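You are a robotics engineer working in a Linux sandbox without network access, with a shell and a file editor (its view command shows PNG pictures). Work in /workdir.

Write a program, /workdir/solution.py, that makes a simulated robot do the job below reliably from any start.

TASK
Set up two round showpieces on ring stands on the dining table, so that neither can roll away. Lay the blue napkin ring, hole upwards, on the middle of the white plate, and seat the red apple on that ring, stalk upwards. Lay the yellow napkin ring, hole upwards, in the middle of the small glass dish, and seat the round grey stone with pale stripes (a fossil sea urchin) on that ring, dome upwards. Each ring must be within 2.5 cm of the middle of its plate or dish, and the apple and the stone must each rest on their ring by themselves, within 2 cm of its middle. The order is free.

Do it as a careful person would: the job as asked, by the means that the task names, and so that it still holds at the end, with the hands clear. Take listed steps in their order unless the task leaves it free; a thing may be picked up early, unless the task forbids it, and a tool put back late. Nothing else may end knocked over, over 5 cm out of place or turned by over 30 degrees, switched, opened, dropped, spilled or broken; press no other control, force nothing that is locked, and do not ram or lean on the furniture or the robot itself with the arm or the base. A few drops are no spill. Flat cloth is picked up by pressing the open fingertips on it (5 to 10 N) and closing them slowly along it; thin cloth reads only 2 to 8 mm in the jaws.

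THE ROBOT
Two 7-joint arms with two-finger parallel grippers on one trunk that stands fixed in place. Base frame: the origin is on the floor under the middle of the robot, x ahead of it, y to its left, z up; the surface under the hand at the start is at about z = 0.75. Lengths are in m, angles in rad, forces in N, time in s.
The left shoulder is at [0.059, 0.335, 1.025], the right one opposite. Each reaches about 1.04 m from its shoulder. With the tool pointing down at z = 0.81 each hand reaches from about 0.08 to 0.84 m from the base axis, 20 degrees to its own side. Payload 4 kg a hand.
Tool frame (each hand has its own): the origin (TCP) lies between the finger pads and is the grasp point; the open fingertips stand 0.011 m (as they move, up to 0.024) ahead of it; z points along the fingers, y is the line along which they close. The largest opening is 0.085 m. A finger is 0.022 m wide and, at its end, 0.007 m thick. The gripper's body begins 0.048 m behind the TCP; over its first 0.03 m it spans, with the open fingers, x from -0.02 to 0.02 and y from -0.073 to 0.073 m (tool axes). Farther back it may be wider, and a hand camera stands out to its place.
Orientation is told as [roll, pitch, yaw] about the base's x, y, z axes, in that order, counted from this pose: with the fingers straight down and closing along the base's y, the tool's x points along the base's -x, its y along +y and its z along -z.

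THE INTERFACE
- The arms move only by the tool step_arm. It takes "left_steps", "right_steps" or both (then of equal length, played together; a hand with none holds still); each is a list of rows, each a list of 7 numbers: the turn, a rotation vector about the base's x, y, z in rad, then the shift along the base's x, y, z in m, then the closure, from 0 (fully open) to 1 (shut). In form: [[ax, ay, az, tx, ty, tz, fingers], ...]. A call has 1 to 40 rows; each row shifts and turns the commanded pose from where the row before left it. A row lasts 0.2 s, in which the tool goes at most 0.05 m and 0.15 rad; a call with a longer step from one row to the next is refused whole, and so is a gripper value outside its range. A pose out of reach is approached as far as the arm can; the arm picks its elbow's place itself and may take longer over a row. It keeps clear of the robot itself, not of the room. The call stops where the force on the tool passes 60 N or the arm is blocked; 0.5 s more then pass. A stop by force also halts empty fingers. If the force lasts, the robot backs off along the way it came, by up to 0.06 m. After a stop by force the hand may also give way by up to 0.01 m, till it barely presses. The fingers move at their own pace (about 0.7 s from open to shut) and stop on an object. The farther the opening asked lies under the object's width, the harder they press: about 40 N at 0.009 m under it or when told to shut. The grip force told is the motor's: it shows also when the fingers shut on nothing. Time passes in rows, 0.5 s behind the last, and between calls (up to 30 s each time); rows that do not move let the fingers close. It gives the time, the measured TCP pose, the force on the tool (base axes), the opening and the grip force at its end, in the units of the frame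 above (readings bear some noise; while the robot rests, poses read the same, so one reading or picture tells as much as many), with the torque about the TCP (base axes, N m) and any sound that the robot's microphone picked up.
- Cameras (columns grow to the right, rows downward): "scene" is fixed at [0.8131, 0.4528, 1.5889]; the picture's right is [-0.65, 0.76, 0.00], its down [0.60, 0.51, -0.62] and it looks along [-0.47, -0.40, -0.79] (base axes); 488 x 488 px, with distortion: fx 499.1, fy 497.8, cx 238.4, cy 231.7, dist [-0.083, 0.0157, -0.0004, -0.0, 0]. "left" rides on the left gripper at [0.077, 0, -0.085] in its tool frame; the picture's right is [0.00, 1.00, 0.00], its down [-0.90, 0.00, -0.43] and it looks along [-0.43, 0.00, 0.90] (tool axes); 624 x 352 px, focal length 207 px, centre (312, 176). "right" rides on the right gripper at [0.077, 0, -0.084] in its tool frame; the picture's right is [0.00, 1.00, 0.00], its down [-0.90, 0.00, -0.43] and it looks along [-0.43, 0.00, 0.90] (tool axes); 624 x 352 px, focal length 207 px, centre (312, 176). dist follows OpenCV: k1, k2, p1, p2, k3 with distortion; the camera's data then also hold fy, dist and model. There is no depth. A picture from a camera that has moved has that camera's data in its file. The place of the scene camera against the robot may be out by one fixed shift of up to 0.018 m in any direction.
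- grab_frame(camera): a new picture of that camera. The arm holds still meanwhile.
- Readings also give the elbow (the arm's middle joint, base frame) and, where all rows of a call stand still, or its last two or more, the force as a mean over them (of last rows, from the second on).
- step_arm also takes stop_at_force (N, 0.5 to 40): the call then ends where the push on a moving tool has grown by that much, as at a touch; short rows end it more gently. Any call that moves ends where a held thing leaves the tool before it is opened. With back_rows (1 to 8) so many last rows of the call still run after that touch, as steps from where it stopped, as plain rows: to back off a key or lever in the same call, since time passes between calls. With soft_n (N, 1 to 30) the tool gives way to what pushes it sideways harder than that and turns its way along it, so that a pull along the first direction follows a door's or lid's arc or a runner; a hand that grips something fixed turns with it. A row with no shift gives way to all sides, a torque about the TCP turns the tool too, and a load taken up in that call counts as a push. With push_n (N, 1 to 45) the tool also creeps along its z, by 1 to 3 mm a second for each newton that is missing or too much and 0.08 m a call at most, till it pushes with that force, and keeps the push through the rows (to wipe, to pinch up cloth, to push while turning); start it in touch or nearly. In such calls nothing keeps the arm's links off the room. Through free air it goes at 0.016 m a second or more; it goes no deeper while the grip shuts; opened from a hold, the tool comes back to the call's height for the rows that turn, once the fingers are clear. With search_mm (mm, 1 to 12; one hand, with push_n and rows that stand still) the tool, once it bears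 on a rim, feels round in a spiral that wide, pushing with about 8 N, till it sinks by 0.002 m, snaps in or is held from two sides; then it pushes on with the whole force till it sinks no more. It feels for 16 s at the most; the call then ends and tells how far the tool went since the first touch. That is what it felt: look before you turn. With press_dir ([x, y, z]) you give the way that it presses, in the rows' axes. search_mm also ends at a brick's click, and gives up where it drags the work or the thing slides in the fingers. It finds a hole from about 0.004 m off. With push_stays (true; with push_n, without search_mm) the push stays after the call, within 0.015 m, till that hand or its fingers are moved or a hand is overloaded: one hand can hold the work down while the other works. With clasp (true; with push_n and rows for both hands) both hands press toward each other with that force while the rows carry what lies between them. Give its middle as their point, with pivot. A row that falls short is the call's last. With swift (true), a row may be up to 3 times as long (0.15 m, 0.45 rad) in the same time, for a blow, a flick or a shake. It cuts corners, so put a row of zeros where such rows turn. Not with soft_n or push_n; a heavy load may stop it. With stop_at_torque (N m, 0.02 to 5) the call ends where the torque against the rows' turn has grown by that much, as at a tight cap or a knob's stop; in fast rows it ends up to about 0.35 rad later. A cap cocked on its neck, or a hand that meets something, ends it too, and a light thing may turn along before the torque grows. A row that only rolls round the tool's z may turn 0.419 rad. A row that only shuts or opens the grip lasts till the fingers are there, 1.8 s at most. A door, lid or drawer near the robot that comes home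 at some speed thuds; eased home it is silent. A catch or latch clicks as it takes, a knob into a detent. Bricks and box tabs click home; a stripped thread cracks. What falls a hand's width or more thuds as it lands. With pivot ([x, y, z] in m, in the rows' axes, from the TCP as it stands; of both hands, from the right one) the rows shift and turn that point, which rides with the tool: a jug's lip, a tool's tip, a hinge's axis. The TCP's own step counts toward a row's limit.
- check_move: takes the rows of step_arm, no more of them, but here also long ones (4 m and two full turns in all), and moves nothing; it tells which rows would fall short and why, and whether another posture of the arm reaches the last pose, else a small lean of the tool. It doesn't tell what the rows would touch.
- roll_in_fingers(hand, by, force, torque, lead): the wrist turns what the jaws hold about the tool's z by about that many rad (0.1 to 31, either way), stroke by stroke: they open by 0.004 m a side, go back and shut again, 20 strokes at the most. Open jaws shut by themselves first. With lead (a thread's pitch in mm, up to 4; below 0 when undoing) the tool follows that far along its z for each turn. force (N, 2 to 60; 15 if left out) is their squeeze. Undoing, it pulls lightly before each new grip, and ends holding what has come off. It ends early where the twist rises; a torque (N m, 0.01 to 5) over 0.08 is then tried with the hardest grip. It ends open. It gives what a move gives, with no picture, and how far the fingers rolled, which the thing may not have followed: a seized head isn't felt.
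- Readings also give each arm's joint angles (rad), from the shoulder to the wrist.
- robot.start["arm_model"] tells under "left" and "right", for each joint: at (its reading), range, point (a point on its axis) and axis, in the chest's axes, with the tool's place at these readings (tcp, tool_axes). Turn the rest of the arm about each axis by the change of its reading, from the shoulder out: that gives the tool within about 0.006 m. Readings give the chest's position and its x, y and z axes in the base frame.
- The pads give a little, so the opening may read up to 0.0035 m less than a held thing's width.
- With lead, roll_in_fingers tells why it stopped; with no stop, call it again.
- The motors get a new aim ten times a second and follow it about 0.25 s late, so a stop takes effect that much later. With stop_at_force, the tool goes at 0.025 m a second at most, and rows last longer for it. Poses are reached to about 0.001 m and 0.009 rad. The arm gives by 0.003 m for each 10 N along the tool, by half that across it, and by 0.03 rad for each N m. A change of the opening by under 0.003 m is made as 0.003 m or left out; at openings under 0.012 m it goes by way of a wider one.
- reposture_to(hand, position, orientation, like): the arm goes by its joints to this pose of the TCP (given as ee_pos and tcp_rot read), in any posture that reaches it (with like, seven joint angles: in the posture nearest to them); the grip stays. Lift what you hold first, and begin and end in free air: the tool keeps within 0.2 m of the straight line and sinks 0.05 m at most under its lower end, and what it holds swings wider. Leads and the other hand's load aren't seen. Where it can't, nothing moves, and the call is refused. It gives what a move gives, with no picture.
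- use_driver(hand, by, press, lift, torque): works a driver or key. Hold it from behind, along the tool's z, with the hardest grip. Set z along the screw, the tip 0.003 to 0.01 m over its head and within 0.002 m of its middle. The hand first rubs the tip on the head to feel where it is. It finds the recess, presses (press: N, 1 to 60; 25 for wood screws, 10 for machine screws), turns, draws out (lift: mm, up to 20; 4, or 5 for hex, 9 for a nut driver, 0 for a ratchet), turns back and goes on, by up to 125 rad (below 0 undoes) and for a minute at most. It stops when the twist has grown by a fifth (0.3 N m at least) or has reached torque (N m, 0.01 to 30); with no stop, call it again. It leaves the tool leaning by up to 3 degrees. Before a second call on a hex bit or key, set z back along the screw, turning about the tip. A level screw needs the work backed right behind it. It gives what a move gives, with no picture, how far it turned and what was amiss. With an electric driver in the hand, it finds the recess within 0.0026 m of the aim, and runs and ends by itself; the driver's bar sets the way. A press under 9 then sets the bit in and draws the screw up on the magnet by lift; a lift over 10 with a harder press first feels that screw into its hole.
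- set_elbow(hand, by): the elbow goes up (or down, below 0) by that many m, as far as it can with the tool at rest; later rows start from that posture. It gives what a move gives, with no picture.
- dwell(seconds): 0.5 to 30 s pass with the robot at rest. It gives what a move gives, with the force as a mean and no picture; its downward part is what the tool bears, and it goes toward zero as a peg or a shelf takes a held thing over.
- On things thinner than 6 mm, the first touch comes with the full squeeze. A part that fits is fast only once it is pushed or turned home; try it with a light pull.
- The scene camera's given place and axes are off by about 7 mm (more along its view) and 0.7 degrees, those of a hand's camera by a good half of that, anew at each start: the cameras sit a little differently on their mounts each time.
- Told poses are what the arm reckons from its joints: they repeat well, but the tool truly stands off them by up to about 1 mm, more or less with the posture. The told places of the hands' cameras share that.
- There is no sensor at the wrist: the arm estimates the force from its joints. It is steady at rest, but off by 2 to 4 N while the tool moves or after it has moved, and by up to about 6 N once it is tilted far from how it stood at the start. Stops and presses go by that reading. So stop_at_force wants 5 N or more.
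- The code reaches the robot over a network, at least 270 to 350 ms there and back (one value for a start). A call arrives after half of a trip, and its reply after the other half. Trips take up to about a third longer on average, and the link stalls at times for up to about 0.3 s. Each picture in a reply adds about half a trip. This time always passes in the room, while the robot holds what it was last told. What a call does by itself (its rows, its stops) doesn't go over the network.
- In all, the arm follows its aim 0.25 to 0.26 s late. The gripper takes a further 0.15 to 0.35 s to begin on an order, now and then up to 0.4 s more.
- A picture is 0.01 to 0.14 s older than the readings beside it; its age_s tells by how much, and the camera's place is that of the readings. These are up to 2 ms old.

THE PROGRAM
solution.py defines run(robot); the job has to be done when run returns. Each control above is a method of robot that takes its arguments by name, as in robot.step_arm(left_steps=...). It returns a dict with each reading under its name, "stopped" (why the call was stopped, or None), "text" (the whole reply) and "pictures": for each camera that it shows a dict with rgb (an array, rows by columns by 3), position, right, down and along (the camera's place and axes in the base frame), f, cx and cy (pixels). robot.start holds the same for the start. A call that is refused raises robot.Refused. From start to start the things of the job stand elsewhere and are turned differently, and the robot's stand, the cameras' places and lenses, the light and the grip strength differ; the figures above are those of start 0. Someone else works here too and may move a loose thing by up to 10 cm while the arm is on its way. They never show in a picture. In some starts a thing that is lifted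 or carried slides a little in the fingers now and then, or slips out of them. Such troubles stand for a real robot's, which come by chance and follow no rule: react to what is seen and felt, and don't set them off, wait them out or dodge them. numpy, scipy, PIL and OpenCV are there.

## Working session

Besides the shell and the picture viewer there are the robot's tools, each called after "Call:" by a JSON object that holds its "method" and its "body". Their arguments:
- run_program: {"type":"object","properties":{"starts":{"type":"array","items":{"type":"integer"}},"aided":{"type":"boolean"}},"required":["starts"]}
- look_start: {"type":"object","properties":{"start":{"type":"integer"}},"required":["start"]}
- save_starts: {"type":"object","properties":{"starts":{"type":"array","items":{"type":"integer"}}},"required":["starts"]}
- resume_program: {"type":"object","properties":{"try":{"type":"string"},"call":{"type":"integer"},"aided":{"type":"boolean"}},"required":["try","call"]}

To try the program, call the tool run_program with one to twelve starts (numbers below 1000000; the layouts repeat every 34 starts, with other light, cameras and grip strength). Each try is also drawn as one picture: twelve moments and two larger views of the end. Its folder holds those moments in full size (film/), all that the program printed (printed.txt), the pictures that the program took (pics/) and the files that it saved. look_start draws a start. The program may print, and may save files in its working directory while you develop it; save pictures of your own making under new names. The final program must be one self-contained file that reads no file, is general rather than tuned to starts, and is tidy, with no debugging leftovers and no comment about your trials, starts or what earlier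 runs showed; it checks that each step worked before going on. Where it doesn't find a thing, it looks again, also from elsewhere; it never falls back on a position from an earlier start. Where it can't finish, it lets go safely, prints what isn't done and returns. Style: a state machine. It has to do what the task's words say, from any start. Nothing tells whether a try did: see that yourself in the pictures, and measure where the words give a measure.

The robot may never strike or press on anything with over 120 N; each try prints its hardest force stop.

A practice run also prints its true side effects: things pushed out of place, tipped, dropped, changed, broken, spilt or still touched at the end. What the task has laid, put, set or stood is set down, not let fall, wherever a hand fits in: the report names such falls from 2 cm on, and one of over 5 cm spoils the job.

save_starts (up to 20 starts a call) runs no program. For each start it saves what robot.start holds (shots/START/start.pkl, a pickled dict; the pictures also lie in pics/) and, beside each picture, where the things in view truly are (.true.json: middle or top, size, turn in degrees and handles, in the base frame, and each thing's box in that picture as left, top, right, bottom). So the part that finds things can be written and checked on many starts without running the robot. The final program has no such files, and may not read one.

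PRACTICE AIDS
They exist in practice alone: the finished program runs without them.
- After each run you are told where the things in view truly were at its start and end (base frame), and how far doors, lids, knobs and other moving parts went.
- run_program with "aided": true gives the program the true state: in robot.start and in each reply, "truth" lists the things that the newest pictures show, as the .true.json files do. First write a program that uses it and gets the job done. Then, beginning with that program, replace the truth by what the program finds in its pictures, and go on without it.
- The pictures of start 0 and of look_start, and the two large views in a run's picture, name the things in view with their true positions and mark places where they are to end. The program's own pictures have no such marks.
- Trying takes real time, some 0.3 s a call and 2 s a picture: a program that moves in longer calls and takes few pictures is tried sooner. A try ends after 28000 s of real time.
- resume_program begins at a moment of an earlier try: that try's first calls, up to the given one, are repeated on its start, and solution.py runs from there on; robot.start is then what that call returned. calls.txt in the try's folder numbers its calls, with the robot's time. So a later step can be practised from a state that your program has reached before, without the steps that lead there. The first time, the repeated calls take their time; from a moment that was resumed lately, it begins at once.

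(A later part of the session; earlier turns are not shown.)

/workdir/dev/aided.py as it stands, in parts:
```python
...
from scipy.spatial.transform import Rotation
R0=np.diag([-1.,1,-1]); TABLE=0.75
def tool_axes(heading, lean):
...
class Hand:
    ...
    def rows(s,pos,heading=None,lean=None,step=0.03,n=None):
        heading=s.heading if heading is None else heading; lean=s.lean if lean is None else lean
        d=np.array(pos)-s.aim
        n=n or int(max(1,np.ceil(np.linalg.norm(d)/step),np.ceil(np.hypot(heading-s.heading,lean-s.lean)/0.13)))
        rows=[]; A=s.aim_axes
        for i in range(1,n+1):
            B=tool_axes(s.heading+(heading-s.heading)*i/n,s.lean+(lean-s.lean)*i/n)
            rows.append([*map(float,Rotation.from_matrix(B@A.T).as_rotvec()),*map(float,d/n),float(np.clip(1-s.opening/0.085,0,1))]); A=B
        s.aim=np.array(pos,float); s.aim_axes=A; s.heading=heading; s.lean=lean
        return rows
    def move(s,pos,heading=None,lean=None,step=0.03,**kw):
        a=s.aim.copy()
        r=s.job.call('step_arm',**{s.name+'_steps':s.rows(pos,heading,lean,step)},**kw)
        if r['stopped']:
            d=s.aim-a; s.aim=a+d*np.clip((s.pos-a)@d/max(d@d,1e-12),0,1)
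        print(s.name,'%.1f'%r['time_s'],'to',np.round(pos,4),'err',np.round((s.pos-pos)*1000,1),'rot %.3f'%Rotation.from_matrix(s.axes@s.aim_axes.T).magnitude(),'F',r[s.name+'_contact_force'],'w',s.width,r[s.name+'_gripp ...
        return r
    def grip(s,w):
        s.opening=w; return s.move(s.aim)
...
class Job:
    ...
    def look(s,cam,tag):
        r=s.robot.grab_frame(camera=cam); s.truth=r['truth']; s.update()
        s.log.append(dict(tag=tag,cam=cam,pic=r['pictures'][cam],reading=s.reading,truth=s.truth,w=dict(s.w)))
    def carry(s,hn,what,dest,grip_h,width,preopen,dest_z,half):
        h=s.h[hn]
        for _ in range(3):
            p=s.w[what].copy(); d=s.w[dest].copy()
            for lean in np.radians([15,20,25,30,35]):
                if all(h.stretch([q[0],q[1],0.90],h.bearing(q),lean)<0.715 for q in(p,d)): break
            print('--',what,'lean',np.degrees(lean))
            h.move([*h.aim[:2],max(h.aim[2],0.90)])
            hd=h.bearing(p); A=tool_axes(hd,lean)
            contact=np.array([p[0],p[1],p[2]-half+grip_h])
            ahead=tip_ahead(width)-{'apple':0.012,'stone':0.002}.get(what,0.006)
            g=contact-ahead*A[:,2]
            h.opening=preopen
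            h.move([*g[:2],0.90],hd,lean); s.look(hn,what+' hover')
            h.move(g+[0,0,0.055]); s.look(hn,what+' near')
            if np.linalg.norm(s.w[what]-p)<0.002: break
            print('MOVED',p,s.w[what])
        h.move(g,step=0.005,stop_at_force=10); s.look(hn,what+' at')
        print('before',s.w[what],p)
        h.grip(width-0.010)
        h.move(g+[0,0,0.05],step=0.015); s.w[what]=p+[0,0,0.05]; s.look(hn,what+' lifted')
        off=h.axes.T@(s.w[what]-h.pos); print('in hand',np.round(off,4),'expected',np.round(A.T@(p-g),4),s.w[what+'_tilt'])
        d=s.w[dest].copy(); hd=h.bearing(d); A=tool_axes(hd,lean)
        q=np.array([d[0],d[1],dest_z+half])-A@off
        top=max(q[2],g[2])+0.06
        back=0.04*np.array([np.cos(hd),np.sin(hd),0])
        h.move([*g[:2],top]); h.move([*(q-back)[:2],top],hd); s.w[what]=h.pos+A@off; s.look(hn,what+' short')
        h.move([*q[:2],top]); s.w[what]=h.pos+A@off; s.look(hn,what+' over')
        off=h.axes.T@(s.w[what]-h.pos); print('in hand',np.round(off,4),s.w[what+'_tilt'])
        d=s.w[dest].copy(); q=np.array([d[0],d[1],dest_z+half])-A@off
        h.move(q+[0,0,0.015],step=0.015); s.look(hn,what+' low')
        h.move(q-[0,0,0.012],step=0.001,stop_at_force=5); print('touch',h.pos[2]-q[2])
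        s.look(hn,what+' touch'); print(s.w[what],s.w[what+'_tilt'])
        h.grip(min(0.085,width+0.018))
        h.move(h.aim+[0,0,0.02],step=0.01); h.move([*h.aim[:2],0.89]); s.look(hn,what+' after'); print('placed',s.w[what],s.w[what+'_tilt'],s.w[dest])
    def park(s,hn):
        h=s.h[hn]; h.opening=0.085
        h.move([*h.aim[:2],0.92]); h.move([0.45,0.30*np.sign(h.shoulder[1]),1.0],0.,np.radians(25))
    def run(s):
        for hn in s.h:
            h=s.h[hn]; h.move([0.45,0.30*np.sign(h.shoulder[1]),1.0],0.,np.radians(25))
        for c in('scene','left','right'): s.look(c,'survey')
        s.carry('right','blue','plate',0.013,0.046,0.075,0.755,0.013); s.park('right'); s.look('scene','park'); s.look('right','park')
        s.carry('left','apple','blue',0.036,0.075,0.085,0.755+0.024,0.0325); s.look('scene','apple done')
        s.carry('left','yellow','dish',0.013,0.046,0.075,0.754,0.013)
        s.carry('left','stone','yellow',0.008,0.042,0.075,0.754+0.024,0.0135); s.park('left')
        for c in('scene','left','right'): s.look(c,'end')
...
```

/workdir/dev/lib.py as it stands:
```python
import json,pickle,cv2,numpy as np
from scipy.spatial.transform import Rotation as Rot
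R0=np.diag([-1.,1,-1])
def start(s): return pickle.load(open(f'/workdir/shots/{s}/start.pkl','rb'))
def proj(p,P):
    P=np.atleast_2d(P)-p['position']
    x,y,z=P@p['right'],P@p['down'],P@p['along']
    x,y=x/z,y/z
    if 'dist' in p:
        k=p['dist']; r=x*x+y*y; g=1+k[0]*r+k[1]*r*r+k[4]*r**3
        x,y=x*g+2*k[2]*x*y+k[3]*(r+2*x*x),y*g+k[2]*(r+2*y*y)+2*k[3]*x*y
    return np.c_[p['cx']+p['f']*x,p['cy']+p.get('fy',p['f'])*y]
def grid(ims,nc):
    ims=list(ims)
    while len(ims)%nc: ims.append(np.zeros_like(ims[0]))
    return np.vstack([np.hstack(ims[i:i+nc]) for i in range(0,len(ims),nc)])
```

View /workdir/runs/003_start12/film.png

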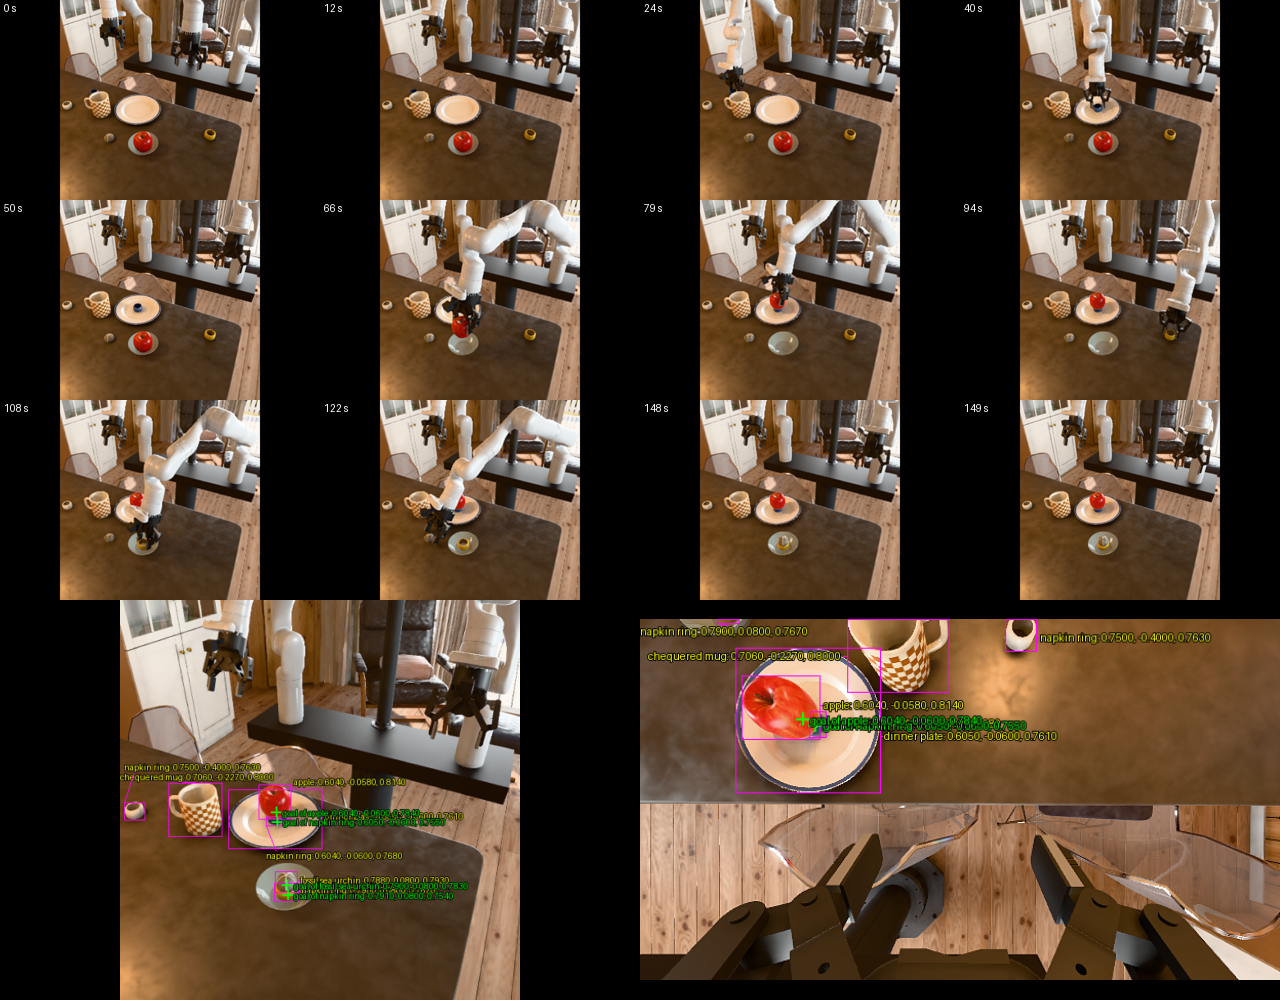

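```bash
cd /workdir; ls runs/003_start0; grep -hE "^(--|in hand|touch|placed|before|MOVED)|\['" runs/003_start*/printed.txt; grep -E " w 0.0[47]" runs/003_start0/printed.txt | awk '{print $(NF-3),$(NF-2)}' | uniq | head -40 | tr '\n' ';'
cat > dev/showlog.py <<'E'
import sys; sys.path.insert(0,'/workdir/dev')
from lib import *
L=pickle.load(open(sys.argv[1]+'/log.pkl','rb'))
pat=sys.argv[2].split(',')
ims=[]
for e in L:
    if e['cam']!='scene' and any(p in e['tag'] for p in pat):
        im=e['pic']['rgb'][...,::-1].copy(); cv2.putText(im,e['tag'],(5,20),0,0.6,(0,255,0),2); ims.append(cv2.resize(im,None,fx=.75,fy=.75,interpolation=cv2.INTER_AREA))
cv2.imwrite('/workdir/dev/m1.png',grid(ims,4))
E
python3 dev/showlog.py runs/003_start0 survey,hover,near,at,short,over,after,end
```

```text
calls.txt
film
film.png
log.pkl
pics
printed.txt
solution.py
-- blue lean 14.999999999999998
before [ 0.45  -0.25   0.763] [ 0.45  -0.25   0.763]
in hand [-0.0004  0.0005  0.0166] expected [ 0.     -0.      0.0158] 0
in hand [-0.0003  0.0007  0.0154] 0
touch 0.0008052857896667653
placed [0.456 0.04  0.768] 0 [0.455 0.04  0.761]
-- apple lean 14.999999999999998
before [0.64  0.18  0.787] [0.64  0.18  0.787]
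in hand [-0.0013  0.0005  0.0078] expected [-0.0009  0.      0.0062] 0
in hand [-0.0012 -0.0001  0.0075] 0
touch 0.0022974787923536466
placed [0.455 0.038 0.814] 0 [0.456 0.04  0.768]
-- yellow lean 14.999999999999998
before [0.539 0.381 0.763] [0.539 0.381 0.763]
in hand [0.0024 0.0006 0.0169] expected [0.     0.     0.0158] 0
in hand [0.0041 0.0001 0.0164] 0
touch 0.0005141611934752488
placed [0.637 0.178 0.767] 0 [0.639 0.179 0.766]
-- stone lean 14.999999999999998
before [0.67  0.03  0.763] [0.67  0.03  0.763]
in hand [0.0032 0.0004 0.0152] expected [0.0014 0.     0.0149] 0
in hand [ 0.0032 -0.      0.0139] 0
touch 0.002785246938639907
placed [0.635 0.177 0.793] 0 [0.637 0.178 0.767]
-- blue lean 14.999999999999998
before [ 0.6   -0.35   0.763] [ 0.6   -0.35   0.763]
in hand [0.0003 0.0005 0.0151] expected [ 0.     -0.      0.0158] 0
in hand [0.0004 0.0015 0.0155] 0
touch -0.00040088045260688876
placed [ 0.604 -0.06   0.768] 0 [ 0.605 -0.06   0.761]
-- apple lean 14.999999999999998
before [0.79  0.08  0.787] [0.79  0.08  0.787]
in hand [-0.0004 -0.0007  0.0067] expected [-0.0009  0.      0.0062] 0
in hand [-0.0016 -0.0002  0.013 ] 2
touch 0.00289488023469886
placed [ 0.604 -0.058  0.814] 0 [ 0.604 -0.06   0.768]
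-- yellow lean 14.999999999999998
before [0.613 0.306 0.763] [0.613 0.306 0.763]
in hand [ 0.0007 -0.0003  0.0148] expected [0.     0.     0.0158] 0
in hand [ 0.0007 -0.0006  0.0149] 0
touch 0.0004965964456026262
placed [0.789 0.08  0.767] 0 [0.79  0.08  0.766]
-- stone lean 35.0
before [ 0.82  -0.07   0.763] [ 0.82  -0.07   0.763]
in hand [0.0032 0.0003 0.016 ] expected [ 0.0032 -0.      0.0157] 0
in hand [ 0.0034 -0.001   0.0156] 0
touch 0.0021772593458747602
placed [0.788 0.08  0.793] 0 [0.79  0.08  0.767]
0.0752 0.1;0.0752 0.0;0.0752 0.2;0.0448 31.4;0.0448 31.1;0.0448 31.7;0.0448 31.6;0.0448 31.0;0.0448 31.4;the tool;0.0713 21.3;0.0713 20.8;0.0713 21.5;0.0713 21.6;0.0713 21.0;0.0713 21.2;the tool;0.0752 0.1;0.0425 23.6;0.0425 23.4;0.0425 23.2;0.0425 24.0;0.0425 23.8;the tool;0.0749 0.1;0.0409 30.8;0.0409 31.5;0.0409 31.8;0.0409 31.2;0.0409 31.4;0.0409 31.2;the tool;
```

View /workdir/dev/m1.png

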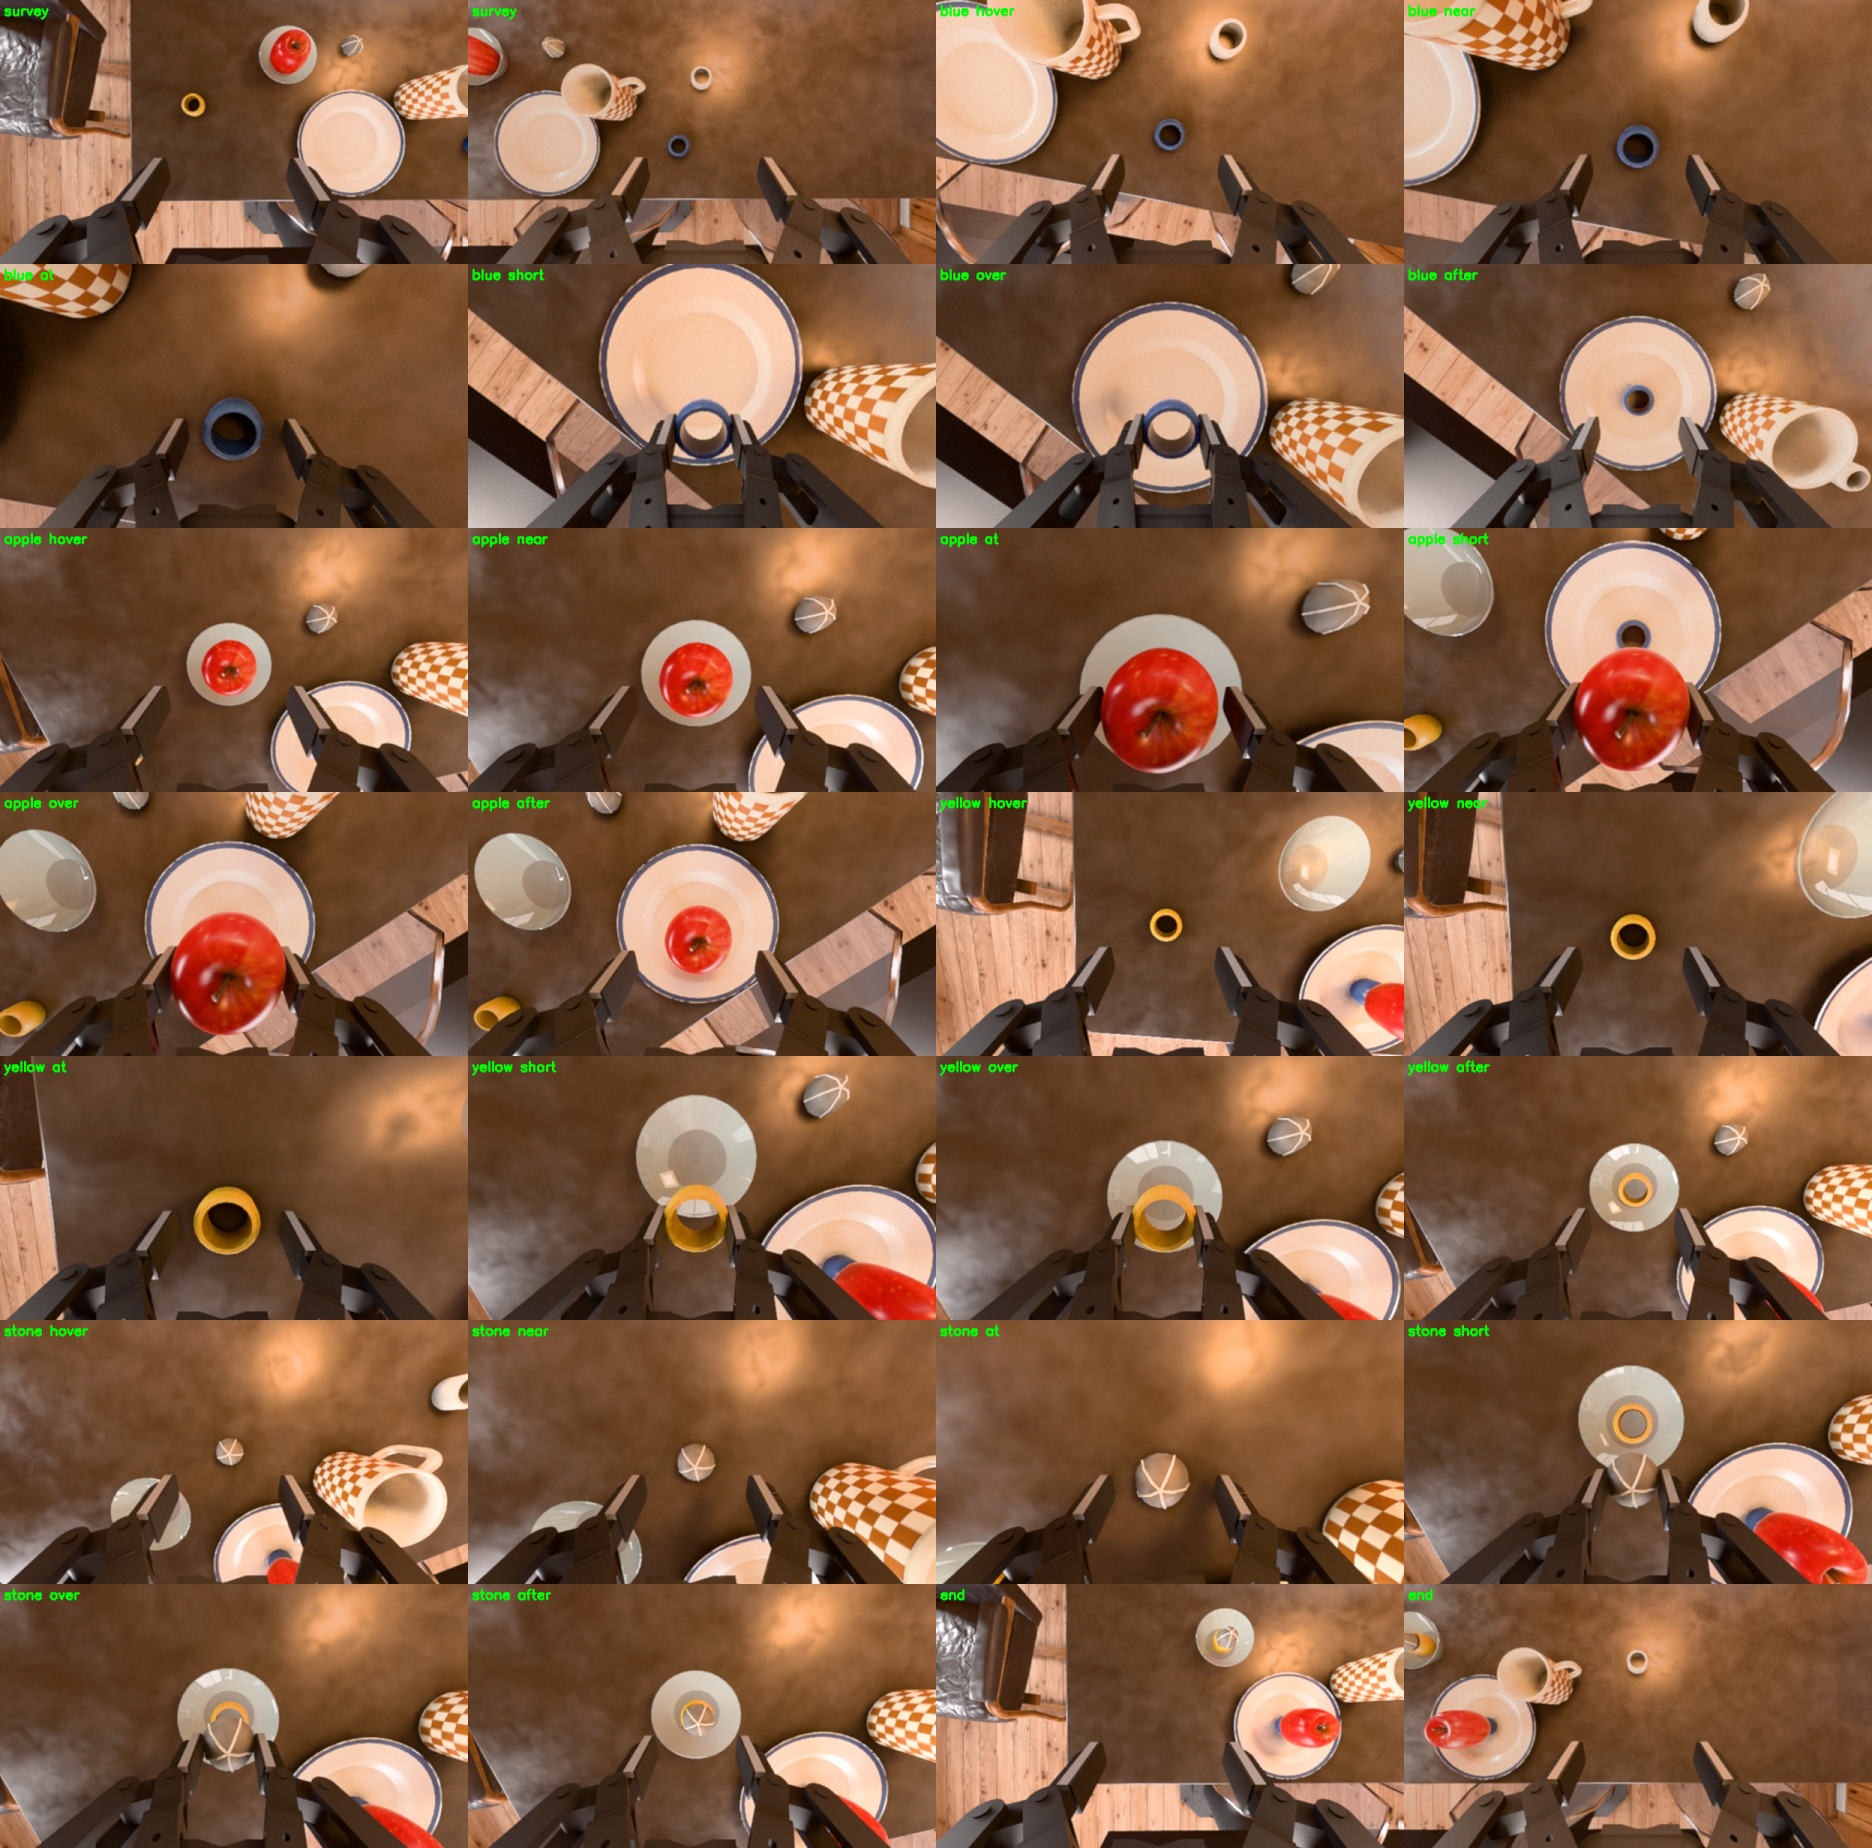

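```bash
cd /workdir; python3 - <<'E'
s=open('dev/aided.py').read()
s=s.replace("R0=np.diag","import builtins\nOUT=open('out.txt','w')\ndef print(*a): builtins.print(*a,file=OUT,flush=True)\nclass Lost(Exception): pass\nR0=np.diag",1)
s=s.replace("        return r\n    def grip","        if getattr(s,'holding',False) and r[s.name+'_gripper_force']<5:\n            s.holding=False; raise Lost()\n        return r\n    def grip")
s=s.replace("        h.grip(width-0.010)\n","        h.grip(width-0.013); h.holding=True\n")
s=s.replace("        h.grip(min(0.085,width+0.018))","        h.holding=False; h.grip(min(0.085,width+0.018))")
s=s.replace("    def carry(s,hn,what,dest","""    def carry(s,hn,what,*a):
        for _ in range(3):
            try: return s.carry1(hn,what,*a)
            except Lost:
                h=s.h[hn]; print('LOST',what,h.pos); builtins.print('LOST',what,h.pos); print(s.reading['text'])
                s.look(hn,what+' lost'); s.look('scene',what+' lost'); h.grip(0.085); h.move([*h.aim[:2],0.92]); s.look(hn,what+' lost2'); print('LOST at',s.w[what],s.w[what+'_tilt'])
    def carry1(s,hn,what,dest""")
s=s.replace("print('MOVED',p,s.w[what])","print('MOVED',what,p,s.w[what]); builtins.print('MOVED',what,p,s.w[what])")
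s=s.replace("0.755+0.024","0.781").replace("0.754+0.024","0.780")
s=s.replace("h.move(g+[0,0,0.055]); s.look(hn,what+' near')","print('hover sees',s.w[what]-p); h.move(g+[0,0,0.055]); s.look(hn,what+' near')")
s=s.replace("0.45,0.30*np.sign(h.shoulder[1]),1.0]","0.55,0.25*np.sign(h.shoulder[1]),1.0]")
open('dev/aided.py','w').write(s)
E
cp dev/aided.py solution.py
```

```text
(no output)
```

Call:
{"method": "run_program", "body": {"starts": [1,2,3,4,5,6,7,8,9,10,11,13], "aided": true}}

```text
start 1: the program ran to its end; ended at 145 s after 107 calls; force stops 0; side effects: none; picture: runs/004_start1/film.png
truly, at the start (base frame, m): napkin ring middle [0.45, -0.3, 0.763], turned 90.0 degrees; table plate top [0.455, -0.01, 0.755], turned 90.0 degrees; apple middle [0.64, 0.13, 0.787], turned 90.0 degrees; napkin ring middle [0.397, 0.33, 0.763], turned 90.0 degrees; table dish top [0.64, 0.13, 0.754], turned 90.0 degrees; fossil sea urchin middle [0.67, -0.02, 0.763], turned 90.0 degrees; chequered mug middle [0.556, -0.177, 0.8], turned -70.0 degrees; glass dish middle [0.64, 0.13, 0.766], turned 90.0 degrees; napkin ring middle [0.6, -0.35, 0.763], turned 90.0 degrees; dinner plate middle [0.455, -0.01, 0.761], turned 90.0 degrees
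truly, at the end (base frame, m): napkin ring middle [0.455, -0.009, 0.768], turned 124.0 degrees; table plate top [0.455, -0.01, 0.755], turned 90.0 degrees; apple middle [0.456, -0.01, 0.814], turned 68.0 degrees; napkin ring middle [0.642, 0.128, 0.767], turned 72.0 degrees; table dish top [0.64, 0.13, 0.754], turned 90.0 degrees; fossil sea urchin middle [0.643, 0.127, 0.793], turned 102.0 degrees; chequered mug middle [0.556, -0.177, 0.8], turned -70.0 degrees; napkin ring middle [0.6, -0.35, 0.763], turned 90.0 degrees; glass dish middle [0.64, 0.13, 0.766], turned 90.0 degrees; dinner plate middle [0.455, -0.01, 0.761], turned 90.0 degrees

start 2: the program ran to its end; ended at 149 s after 107 calls; force stops 0; side effects: none; picture: runs/004_start2/film.png
truly, at the start (base frame, m): napkin ring middle [0.45, -0.3, 0.763], turned 90.0 degrees; table plate top [0.455, -0.01, 0.755], turned 90.0 degrees; apple middle [0.64, 0.13, 0.787], turned 90.0 degrees; napkin ring middle [0.524, 0.341, 0.763], turned -81.0 degrees; table dish top [0.64, 0.13, 0.754], turned 90.0 degrees; fossil sea urchin middle [0.67, -0.02, 0.763], turned 90.0 degrees; chequered mug middle [0.556, -0.177, 0.8], turned -70.0 degrees; glass dish middle [0.64, 0.13, 0.766], turned 90.0 degrees; dinner plate middle [0.455, -0.01, 0.761], turned 90.0 degrees; napkin ring middle [0.6, -0.35, 0.763], turned 90.0 degrees
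truly, at the end (base frame, m): napkin ring middle [0.456, -0.011, 0.768], turned 124.0 degrees; table plate top [0.455, -0.01, 0.755], turned 90.0 degrees; apple middle [0.456, -0.01, 0.814], turned 68.0 degrees; napkin ring middle [0.64, 0.128, 0.767], turned -100.0 degrees; table dish top [0.64, 0.13, 0.754], turned 90.0 degrees; fossil sea urchin middle [0.64, 0.128, 0.793], turned 101.0 degrees; chequered mug middle [0.556, -0.177, 0.8], turned -70.0 degrees; napkin ring middle [0.6, -0.35, 0.763], turned 90.0 degrees; glass dish middle [0.64, 0.13, 0.766], turned 90.0 degrees; dinner plate middle [0.455, -0.01, 0.761], turned 90.0 degrees

start 3: the program ran to its end; ended at 150 s after 112 calls; force stops 0; side effects: none; picture: runs/004_start3/film.png
truly, at the start (base frame, m): napkin ring middle [0.45, -0.3, 0.763], turned 90.0 degrees; table plate top [0.455, -0.01, 0.755], turned 90.0 degrees; apple middle [0.64, 0.13, 0.787], turned 90.0 degrees; napkin ring middle [0.556, 0.268, 0.763], turned 37.0 degrees; table dish top [0.64, 0.13, 0.754], turned 90.0 degrees; fossil sea urchin middle [0.67, -0.02, 0.763], turned 90.0 degrees; chequered mug middle [0.556, -0.177, 0.8], turned -70.0 degrees; napkin ring middle [0.6, -0.35, 0.763], turned 90.0 degrees; dinner plate middle [0.455, -0.01, 0.761], turned 90.0 degrees; glass dish middle [0.64, 0.13, 0.766], turned 90.0 degrees
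truly, at the end (base frame, m): napkin ring middle [0.456, -0.01, 0.768], turned 124.0 degrees; table plate top [0.455, -0.01, 0.755], turned 90.0 degrees; apple middle [0.457, -0.013, 0.814], turned 68.0 degrees; napkin ring middle [0.64, 0.127, 0.767], turned 25.0 degrees; table dish top [0.64, 0.129, 0.754], turned 90.0 degrees; fossil sea urchin middle [0.64, 0.126, 0.793], turned 119.0 degrees; chequered mug middle [0.556, -0.177, 0.8], turned -70.0 degrees; napkin ring middle [0.6, -0.35, 0.763], turned 90.0 degrees; glass dish middle [0.64, 0.129, 0.766], turned 90.0 degrees; dinner plate middle [0.455, -0.01, 0.761], turned 90.0 degrees
MOVED stone [ 0.67  -0.02   0.763] [ 0.669 -0.075  0.763]

start 4: the program ran to its end; ended at 146 s after 107 calls; force stops 0; side effects: none; picture: runs/004_start4/film.png
truly, at the start (base frame, m): napkin ring middle [0.45, -0.3, 0.763], turned 90.0 degrees; table plate top [0.455, -0.01, 0.755], turned 90.0 degrees; apple middle [0.64, 0.13, 0.787], turned 90.0 degrees; napkin ring middle [0.571, 0.271, 0.763], turned 18.0 degrees; table dish top [0.64, 0.13, 0.754], turned 90.0 degrees; fossil sea urchin middle [0.67, -0.02, 0.763], turned 90.0 degrees; chequered mug middle [0.556, -0.177, 0.8], turned -70.0 degrees; glass dish middle [0.64, 0.13, 0.766], turned 90.0 degrees; napkin ring middle [0.6, -0.35, 0.763], turned 90.0 degrees; dinner plate middle [0.455, -0.01, 0.761], turned 90.0 degrees
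truly, at the end (base frame, m): napkin ring middle [0.454, -0.009, 0.768], turned 124.0 degrees; table plate top [0.455, -0.01, 0.755], turned 90.0 degrees; apple middle [0.455, -0.009, 0.814], turned 69.0 degrees; napkin ring middle [0.641, 0.129, 0.767], turned 4.0 degrees; table dish top [0.64, 0.13, 0.754], turned 90.0 degrees; fossil sea urchin middle [0.642, 0.128, 0.793], turned 101.0 degrees; chequered mug middle [0.556, -0.177, 0.8], turned -70.0 degrees; napkin ring middle [0.6, -0.35, 0.763], turned 90.0 degrees; glass dish middle [0.64, 0.13, 0.766], turned 90.0 degrees; dinner plate middle [0.455, -0.01, 0.761], turned 90.0 degrees

start 5: the program ran to its end; ended at 150 s after 107 calls; force stops 0; side effects: none; picture: runs/004_start5/film.png
truly, at the start (base frame, m): napkin ring middle [0.5, -0.3, 0.763], turned 90.0 degrees; table plate top [0.505, -0.01, 0.755], turned 90.0 degrees; apple middle [0.69, 0.13, 0.787], turned 90.0 degrees; napkin ring middle [0.572, 0.223, 0.763], turned 178.0 degrees; table dish top [0.69, 0.13, 0.754], turned 90.0 degrees; fossil sea urchin middle [0.72, -0.02, 0.763], turned 90.0 degrees; glass dish middle [0.69, 0.13, 0.766], turned 90.0 degrees; chequered mug middle [0.606, -0.177, 0.8], turned -70.0 degrees; dinner plate middle [0.505, -0.01, 0.761], turned 90.0 degrees; napkin ring middle [0.65, -0.35, 0.763], turned 90.0 degrees
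truly, at the end (base frame, m): napkin ring middle [0.506, -0.01, 0.768], turned 121.0 degrees; table plate top [0.505, -0.01, 0.755], turned 90.0 degrees; apple middle [0.505, -0.012, 0.814], turned 69.0 degrees; napkin ring middle [0.688, 0.128, 0.767], turned 175.0 degrees; table dish top [0.689, 0.129, 0.754], turned 90.0 degrees; fossil sea urchin middle [0.687, 0.127, 0.793], turned 101.0 degrees; chequered mug middle [0.606, -0.177, 0.8], turned -70.0 degrees; napkin ring middle [0.65, -0.35, 0.763], turned 90.0 degrees; glass dish middle [0.689, 0.129, 0.766], turned 90.0 degrees; dinner plate middle [0.505, -0.01, 0.761], turned 90.0 degrees

start 6: the program ran to its end; ended at 200 s after 140 calls; force stops 0; side effects: none; picture: runs/004_start6/film.png
truly, at the start (base frame, m): napkin ring middle [0.45, -0.3, 0.763], turned 90.0 degrees; table plate top [0.455, -0.01, 0.755], turned 90.0 degrees; apple middle [0.64, 0.13, 0.787], turned 90.0 degrees; napkin ring middle [0.354, 0.249, 0.763], turned -94.0 degrees; table dish top [0.64, 0.13, 0.754], turned 90.0 degrees; fossil sea urchin middle [0.67, -0.02, 0.763], turned 90.0 degrees; chequered mug middle [0.556, -0.177, 0.8], turned -70.0 degrees; glass dish middle [0.64, 0.13, 0.766], turned 90.0 degrees; napkin ring middle [0.6, -0.35, 0.763], turned 90.0 degrees; dinner plate middle [0.455, -0.01, 0.761], turned 90.0 degrees
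truly, at the end (base frame, m): napkin ring middle [0.455, -0.01, 0.768], turned 118.0 degrees; table plate top [0.455, -0.01, 0.755], turned 90.0 degrees; apple middle [0.455, -0.01, 0.814], turned 68.0 degrees; napkin ring middle [0.64, 0.131, 0.767], turned -89.0 degrees; table dish top [0.64, 0.13, 0.754], turned 90.0 degrees; fossil sea urchin middle [0.67, -0.02, 0.763], turned 90.0 degrees; chequered mug middle [0.556, -0.177, 0.8], turned -70.0 degrees; napkin ring middle [0.6, -0.35, 0.763], turned 90.0 degrees; glass dish middle [0.64, 0.13, 0.766], turned 90.0 degrees; dinner plate middle [0.455, -0.01, 0.761], turned 90.0 degrees
LOST yellow [0.3519 0.25   0.8472]
LOST stone [ 0.6664 -0.0163  0.8435]
LOST stone [ 0.6673 -0.0167  0.8437]
LOST stone [ 0.666  -0.0174  0.8427]

start 7: the program ran to its end; ended at 174 s after 131 calls; force stops 0; side effects: none; picture: runs/004_start7/film.png
truly, at the start (base frame, m): napkin ring middle [0.45, -0.3, 0.763], turned 90.0 degrees; table plate top [0.455, -0.01, 0.755], turned 90.0 degrees; apple middle [0.64, 0.13, 0.787], turned 90.0 degrees; napkin ring middle [0.543, 0.265, 0.763], turned -76.0 degrees; table dish top [0.64, 0.13, 0.754], turned 90.0 degrees; fossil sea urchin middle [0.67, -0.02, 0.763], turned 90.0 degrees; chequered mug middle [0.556, -0.177, 0.8], turned -70.0 degrees; dinner plate middle [0.455, -0.01, 0.761], turned 90.0 degrees; napkin ring middle [0.6, -0.35, 0.763], turned 90.0 degrees; glass dish middle [0.64, 0.13, 0.766], turned 90.0 degrees
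truly, at the end (base frame, m): napkin ring middle [0.456, -0.01, 0.768], turned 107.0 degrees; table plate top [0.455, -0.01, 0.755], turned 90.0 degrees; apple middle [0.454, -0.009, 0.814], turned 68.0 degrees; napkin ring middle [0.64, 0.128, 0.767], turned -87.0 degrees; table dish top [0.64, 0.129, 0.754], turned 90.0 degrees; fossil sea urchin middle [0.639, 0.127, 0.793], turned 130.0 degrees; chequered mug middle [0.556, -0.177, 0.8], turned -70.0 degrees; napkin ring middle [0.6, -0.35, 0.763], turned 90.0 degrees; glass dish middle [0.64, 0.129, 0.766], turned 90.0 degrees; dinner plate middle [0.455, -0.01, 0.761], turned 90.0 degrees
MOVED blue [ 0.45  -0.3    0.763] [ 0.445 -0.357  0.763]
MOVED blue [ 0.445 -0.357  0.763] [ 0.443 -0.38   0.763]
LOST stone [ 0.6643 -0.0181  0.8268]

start 8: the program ran to its end; ended at 145 s after 107 calls; force stops 0; side effects: none; picture: runs/004_start8/film.png
truly, at the start (base frame, m): napkin ring middle [0.45, -0.3, 0.763], turned 90.0 degrees; table plate top [0.455, -0.01, 0.755], turned 90.0 degrees; apple middle [0.64, 0.13, 0.787], turned 90.0 degrees; napkin ring middle [0.515, 0.247, 0.763], turned -146.0 degrees; table dish top [0.64, 0.13, 0.754], turned 90.0 degrees; fossil sea urchin middle [0.67, -0.02, 0.763], turned 90.0 degrees; chequered mug middle [0.556, -0.177, 0.8], turned -70.0 degrees; dinner plate middle [0.455, -0.01, 0.761], turned 90.0 degrees; napkin ring middle [0.6, -0.35, 0.763], turned 90.0 degrees; glass dish middle [0.64, 0.13, 0.766], turned 90.0 degrees
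truly, at the end (base frame, m): napkin ring middle [0.457, -0.011, 0.768], turned 106.0 degrees; table plate top [0.455, -0.01, 0.755], turned 90.0 degrees; apple middle [0.457, -0.012, 0.814], turned 66.0 degrees; napkin ring middle [0.641, 0.129, 0.767], turned -154.0 degrees; table dish top [0.64, 0.13, 0.754], turned 90.0 degrees; fossil sea urchin middle [0.641, 0.127, 0.793], turned 100.0 degrees; chequered mug middle [0.556, -0.177, 0.8], turned -70.0 degrees; napkin ring middle [0.6, -0.35, 0.763], turned 90.0 degrees; glass dish middle [0.64, 0.13, 0.766], turned 90.0 degrees; dinner plate middle [0.455, -0.01, 0.761], turned 90.0 degrees

start 9: the program ran to its end; ended at 175 s after 121 calls; force stops 0; side effects: none; picture: runs/004_start9/film.png
truly, at the start (base frame, m): napkin ring middle [0.45, -0.25, 0.763], turned 90.0 degrees; table plate top [0.455, 0.04, 0.755], turned 90.0 degrees; apple middle [0.64, 0.18, 0.787], turned 90.0 degrees; napkin ring middle [0.396, 0.346, 0.763], turned -76.0 degrees; table dish top [0.64, 0.18, 0.754], turned 90.0 degrees; fossil sea urchin middle [0.67, 0.03, 0.763], turned 90.0 degrees; chequered mug middle [0.556, -0.127, 0.8], turned -70.0 degrees; napkin ring middle [0.6, -0.3, 0.763], turned 90.0 degrees; dinner plate middle [0.455, 0.04, 0.761], turned 90.0 degrees; glass dish middle [0.64, 0.18, 0.766], turned 90.0 degrees
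truly, at the end (base frame, m): napkin ring middle [0.456, 0.041, 0.768], turned 109.0 degrees; table plate top [0.455, 0.04, 0.755], turned 90.0 degrees; apple middle [0.454, 0.041, 0.814], turned 69.0 degrees; napkin ring middle [0.641, 0.178, 0.767], turned -91.0 degrees; table dish top [0.64, 0.18, 0.754], turned 90.0 degrees; fossil sea urchin middle [0.641, 0.175, 0.793], turned 118.0 degrees; chequered mug middle [0.556, -0.127, 0.8], turned -70.0 degrees; napkin ring middle [0.6, -0.3, 0.763], turned 90.0 degrees; glass dish middle [0.64, 0.18, 0.766], turned 90.0 degrees; dinner plate middle [0.455, 0.04, 0.761], turned 90.0 degrees
LOST stone [0.6659 0.0307 0.8253]

start 10: the program ran to its end; ended at 144 s after 107 calls; force stops 0; side effects: none; picture: runs/004_start10/film.png
truly, at the start (base frame, m): napkin ring middle [0.45, -0.3, 0.763], turned 90.0 degrees; table plate top [0.455, -0.01, 0.755], turned 90.0 degrees; apple middle [0.64, 0.13, 0.787], turned 90.0 degrees; napkin ring middle [0.48, 0.314, 0.763], turned 3.0 degrees; table dish top [0.64, 0.13, 0.754], turned 90.0 degrees; fossil sea urchin middle [0.67, -0.02, 0.763], turned 90.0 degrees; chequered mug middle [0.556, -0.177, 0.8], turned -70.0 degrees; glass dish middle [0.64, 0.13, 0.766], turned 90.0 degrees; napkin ring middle [0.6, -0.35, 0.763], turned 90.0 degrees; dinner plate middle [0.455, -0.01, 0.761], turned 90.0 degrees
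truly, at the end (base frame, m): napkin ring middle [0.456, -0.01, 0.768], turned 124.0 degrees; table plate top [0.455, -0.01, 0.755], turned 90.0 degrees; apple middle [0.457, -0.011, 0.814], turned 68.0 degrees; napkin ring middle [0.641, 0.129, 0.767], turned -12.0 degrees; table dish top [0.64, 0.13, 0.754], turned 90.0 degrees; fossil sea urchin middle [0.643, 0.128, 0.793], turned 100.0 degrees; chequered mug middle [0.556, -0.177, 0.8], turned -70.0 degrees; napkin ring middle [0.6, -0.35, 0.763], turned 90.0 degrees; glass dish middle [0.64, 0.13, 0.766], turned 90.0 degrees; dinner plate middle [0.455, -0.01, 0.761], turned 90.0 degrees

start 11: the program ran to its end; ended at 154 s after 107 calls; force stops 0; side effects: none; picture: runs/004_start11/film.png
truly, at the start (base frame, m): napkin ring middle [0.45, -0.25, 0.763], turned 90.0 degrees; table plate top [0.455, 0.04, 0.755], turned 90.0 degrees; apple middle [0.64, 0.18, 0.787], turned 90.0 degrees; napkin ring middle [0.528, 0.353, 0.763], turned -14.0 degrees; table dish top [0.64, 0.18, 0.754], turned 90.0 degrees; fossil sea urchin middle [0.67, 0.03, 0.763], turned 90.0 degrees; chequered mug middle [0.556, -0.127, 0.8], turned -70.0 degrees; glass dish middle [0.64, 0.18, 0.766], turned 90.0 degrees; dinner plate middle [0.455, 0.04, 0.761], turned 90.0 degrees; napkin ring middle [0.6, -0.3, 0.763], turned 90.0 degrees
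truly, at the end (base frame, m): napkin ring middle [0.456, 0.039, 0.768], turned 120.0 degrees; table plate top [0.455, 0.04, 0.755], turned 90.0 degrees; apple middle [0.453, 0.042, 0.814], turned 69.0 degrees; napkin ring middle [0.641, 0.179, 0.767], turned -39.0 degrees; table dish top [0.64, 0.18, 0.754], turned 90.0 degrees; fossil sea urchin middle [0.642, 0.178, 0.793], turned 102.0 degrees; chequered mug middle [0.556, -0.127, 0.8], turned -70.0 degrees; napkin ring middle [0.6, -0.3, 0.763], turned 90.0 degrees; glass dish middle [0.64, 0.18, 0.766], turned 90.0 degrees; dinner plate middle [0.455, 0.04, 0.761], turned 90.0 degrees

start 13: the program ran to its end; ended at 167 s after 124 calls; force stops 0; side effects: none; picture: runs/004_start13/film.png
truly, at the start (base frame, m): napkin ring middle [0.5, -0.3, 0.763], turned 90.0 degrees; table plate top [0.505, -0.01, 0.755], turned 90.0 degrees; apple middle [0.69, 0.13, 0.787], turned 90.0 degrees; napkin ring middle [0.538, 0.323, 0.763], turned 117.0 degrees; table dish top [0.69, 0.13, 0.754], turned 90.0 degrees; fossil sea urchin middle [0.72, -0.02, 0.763], turned 90.0 degrees; glass dish middle [0.69, 0.13, 0.766], turned 90.0 degrees; dinner plate middle [0.505, -0.01, 0.761], turned 90.0 degrees; chequered mug middle [0.606, -0.177, 0.8], turned -70.0 degrees; napkin ring middle [0.65, -0.35, 0.763], turned 90.0 degrees
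truly, at the end (base frame, m): napkin ring middle [0.505, -0.009, 0.768], turned 103.0 degrees; apple middle [0.506, -0.008, 0.814], turned 70.0 degrees; napkin ring middle [0.692, 0.131, 0.767], turned 115.0 degrees; table dish top [0.69, 0.13, 0.754], turned 90.0 degrees; fossil sea urchin middle [0.694, 0.133, 0.793], turned 101.0 degrees; chequered mug middle [0.606, -0.177, 0.8], turned -70.0 degrees; napkin ring middle [0.65, -0.35, 0.763], turned 90.0 degrees; glass dish middle [0.69, 0.13, 0.766], turned 90.0 degrees; dinner plate middle [0.505, -0.01, 0.761], turned 90.0 degrees
LOST yellow [0.579  0.2557 0.8426]
```

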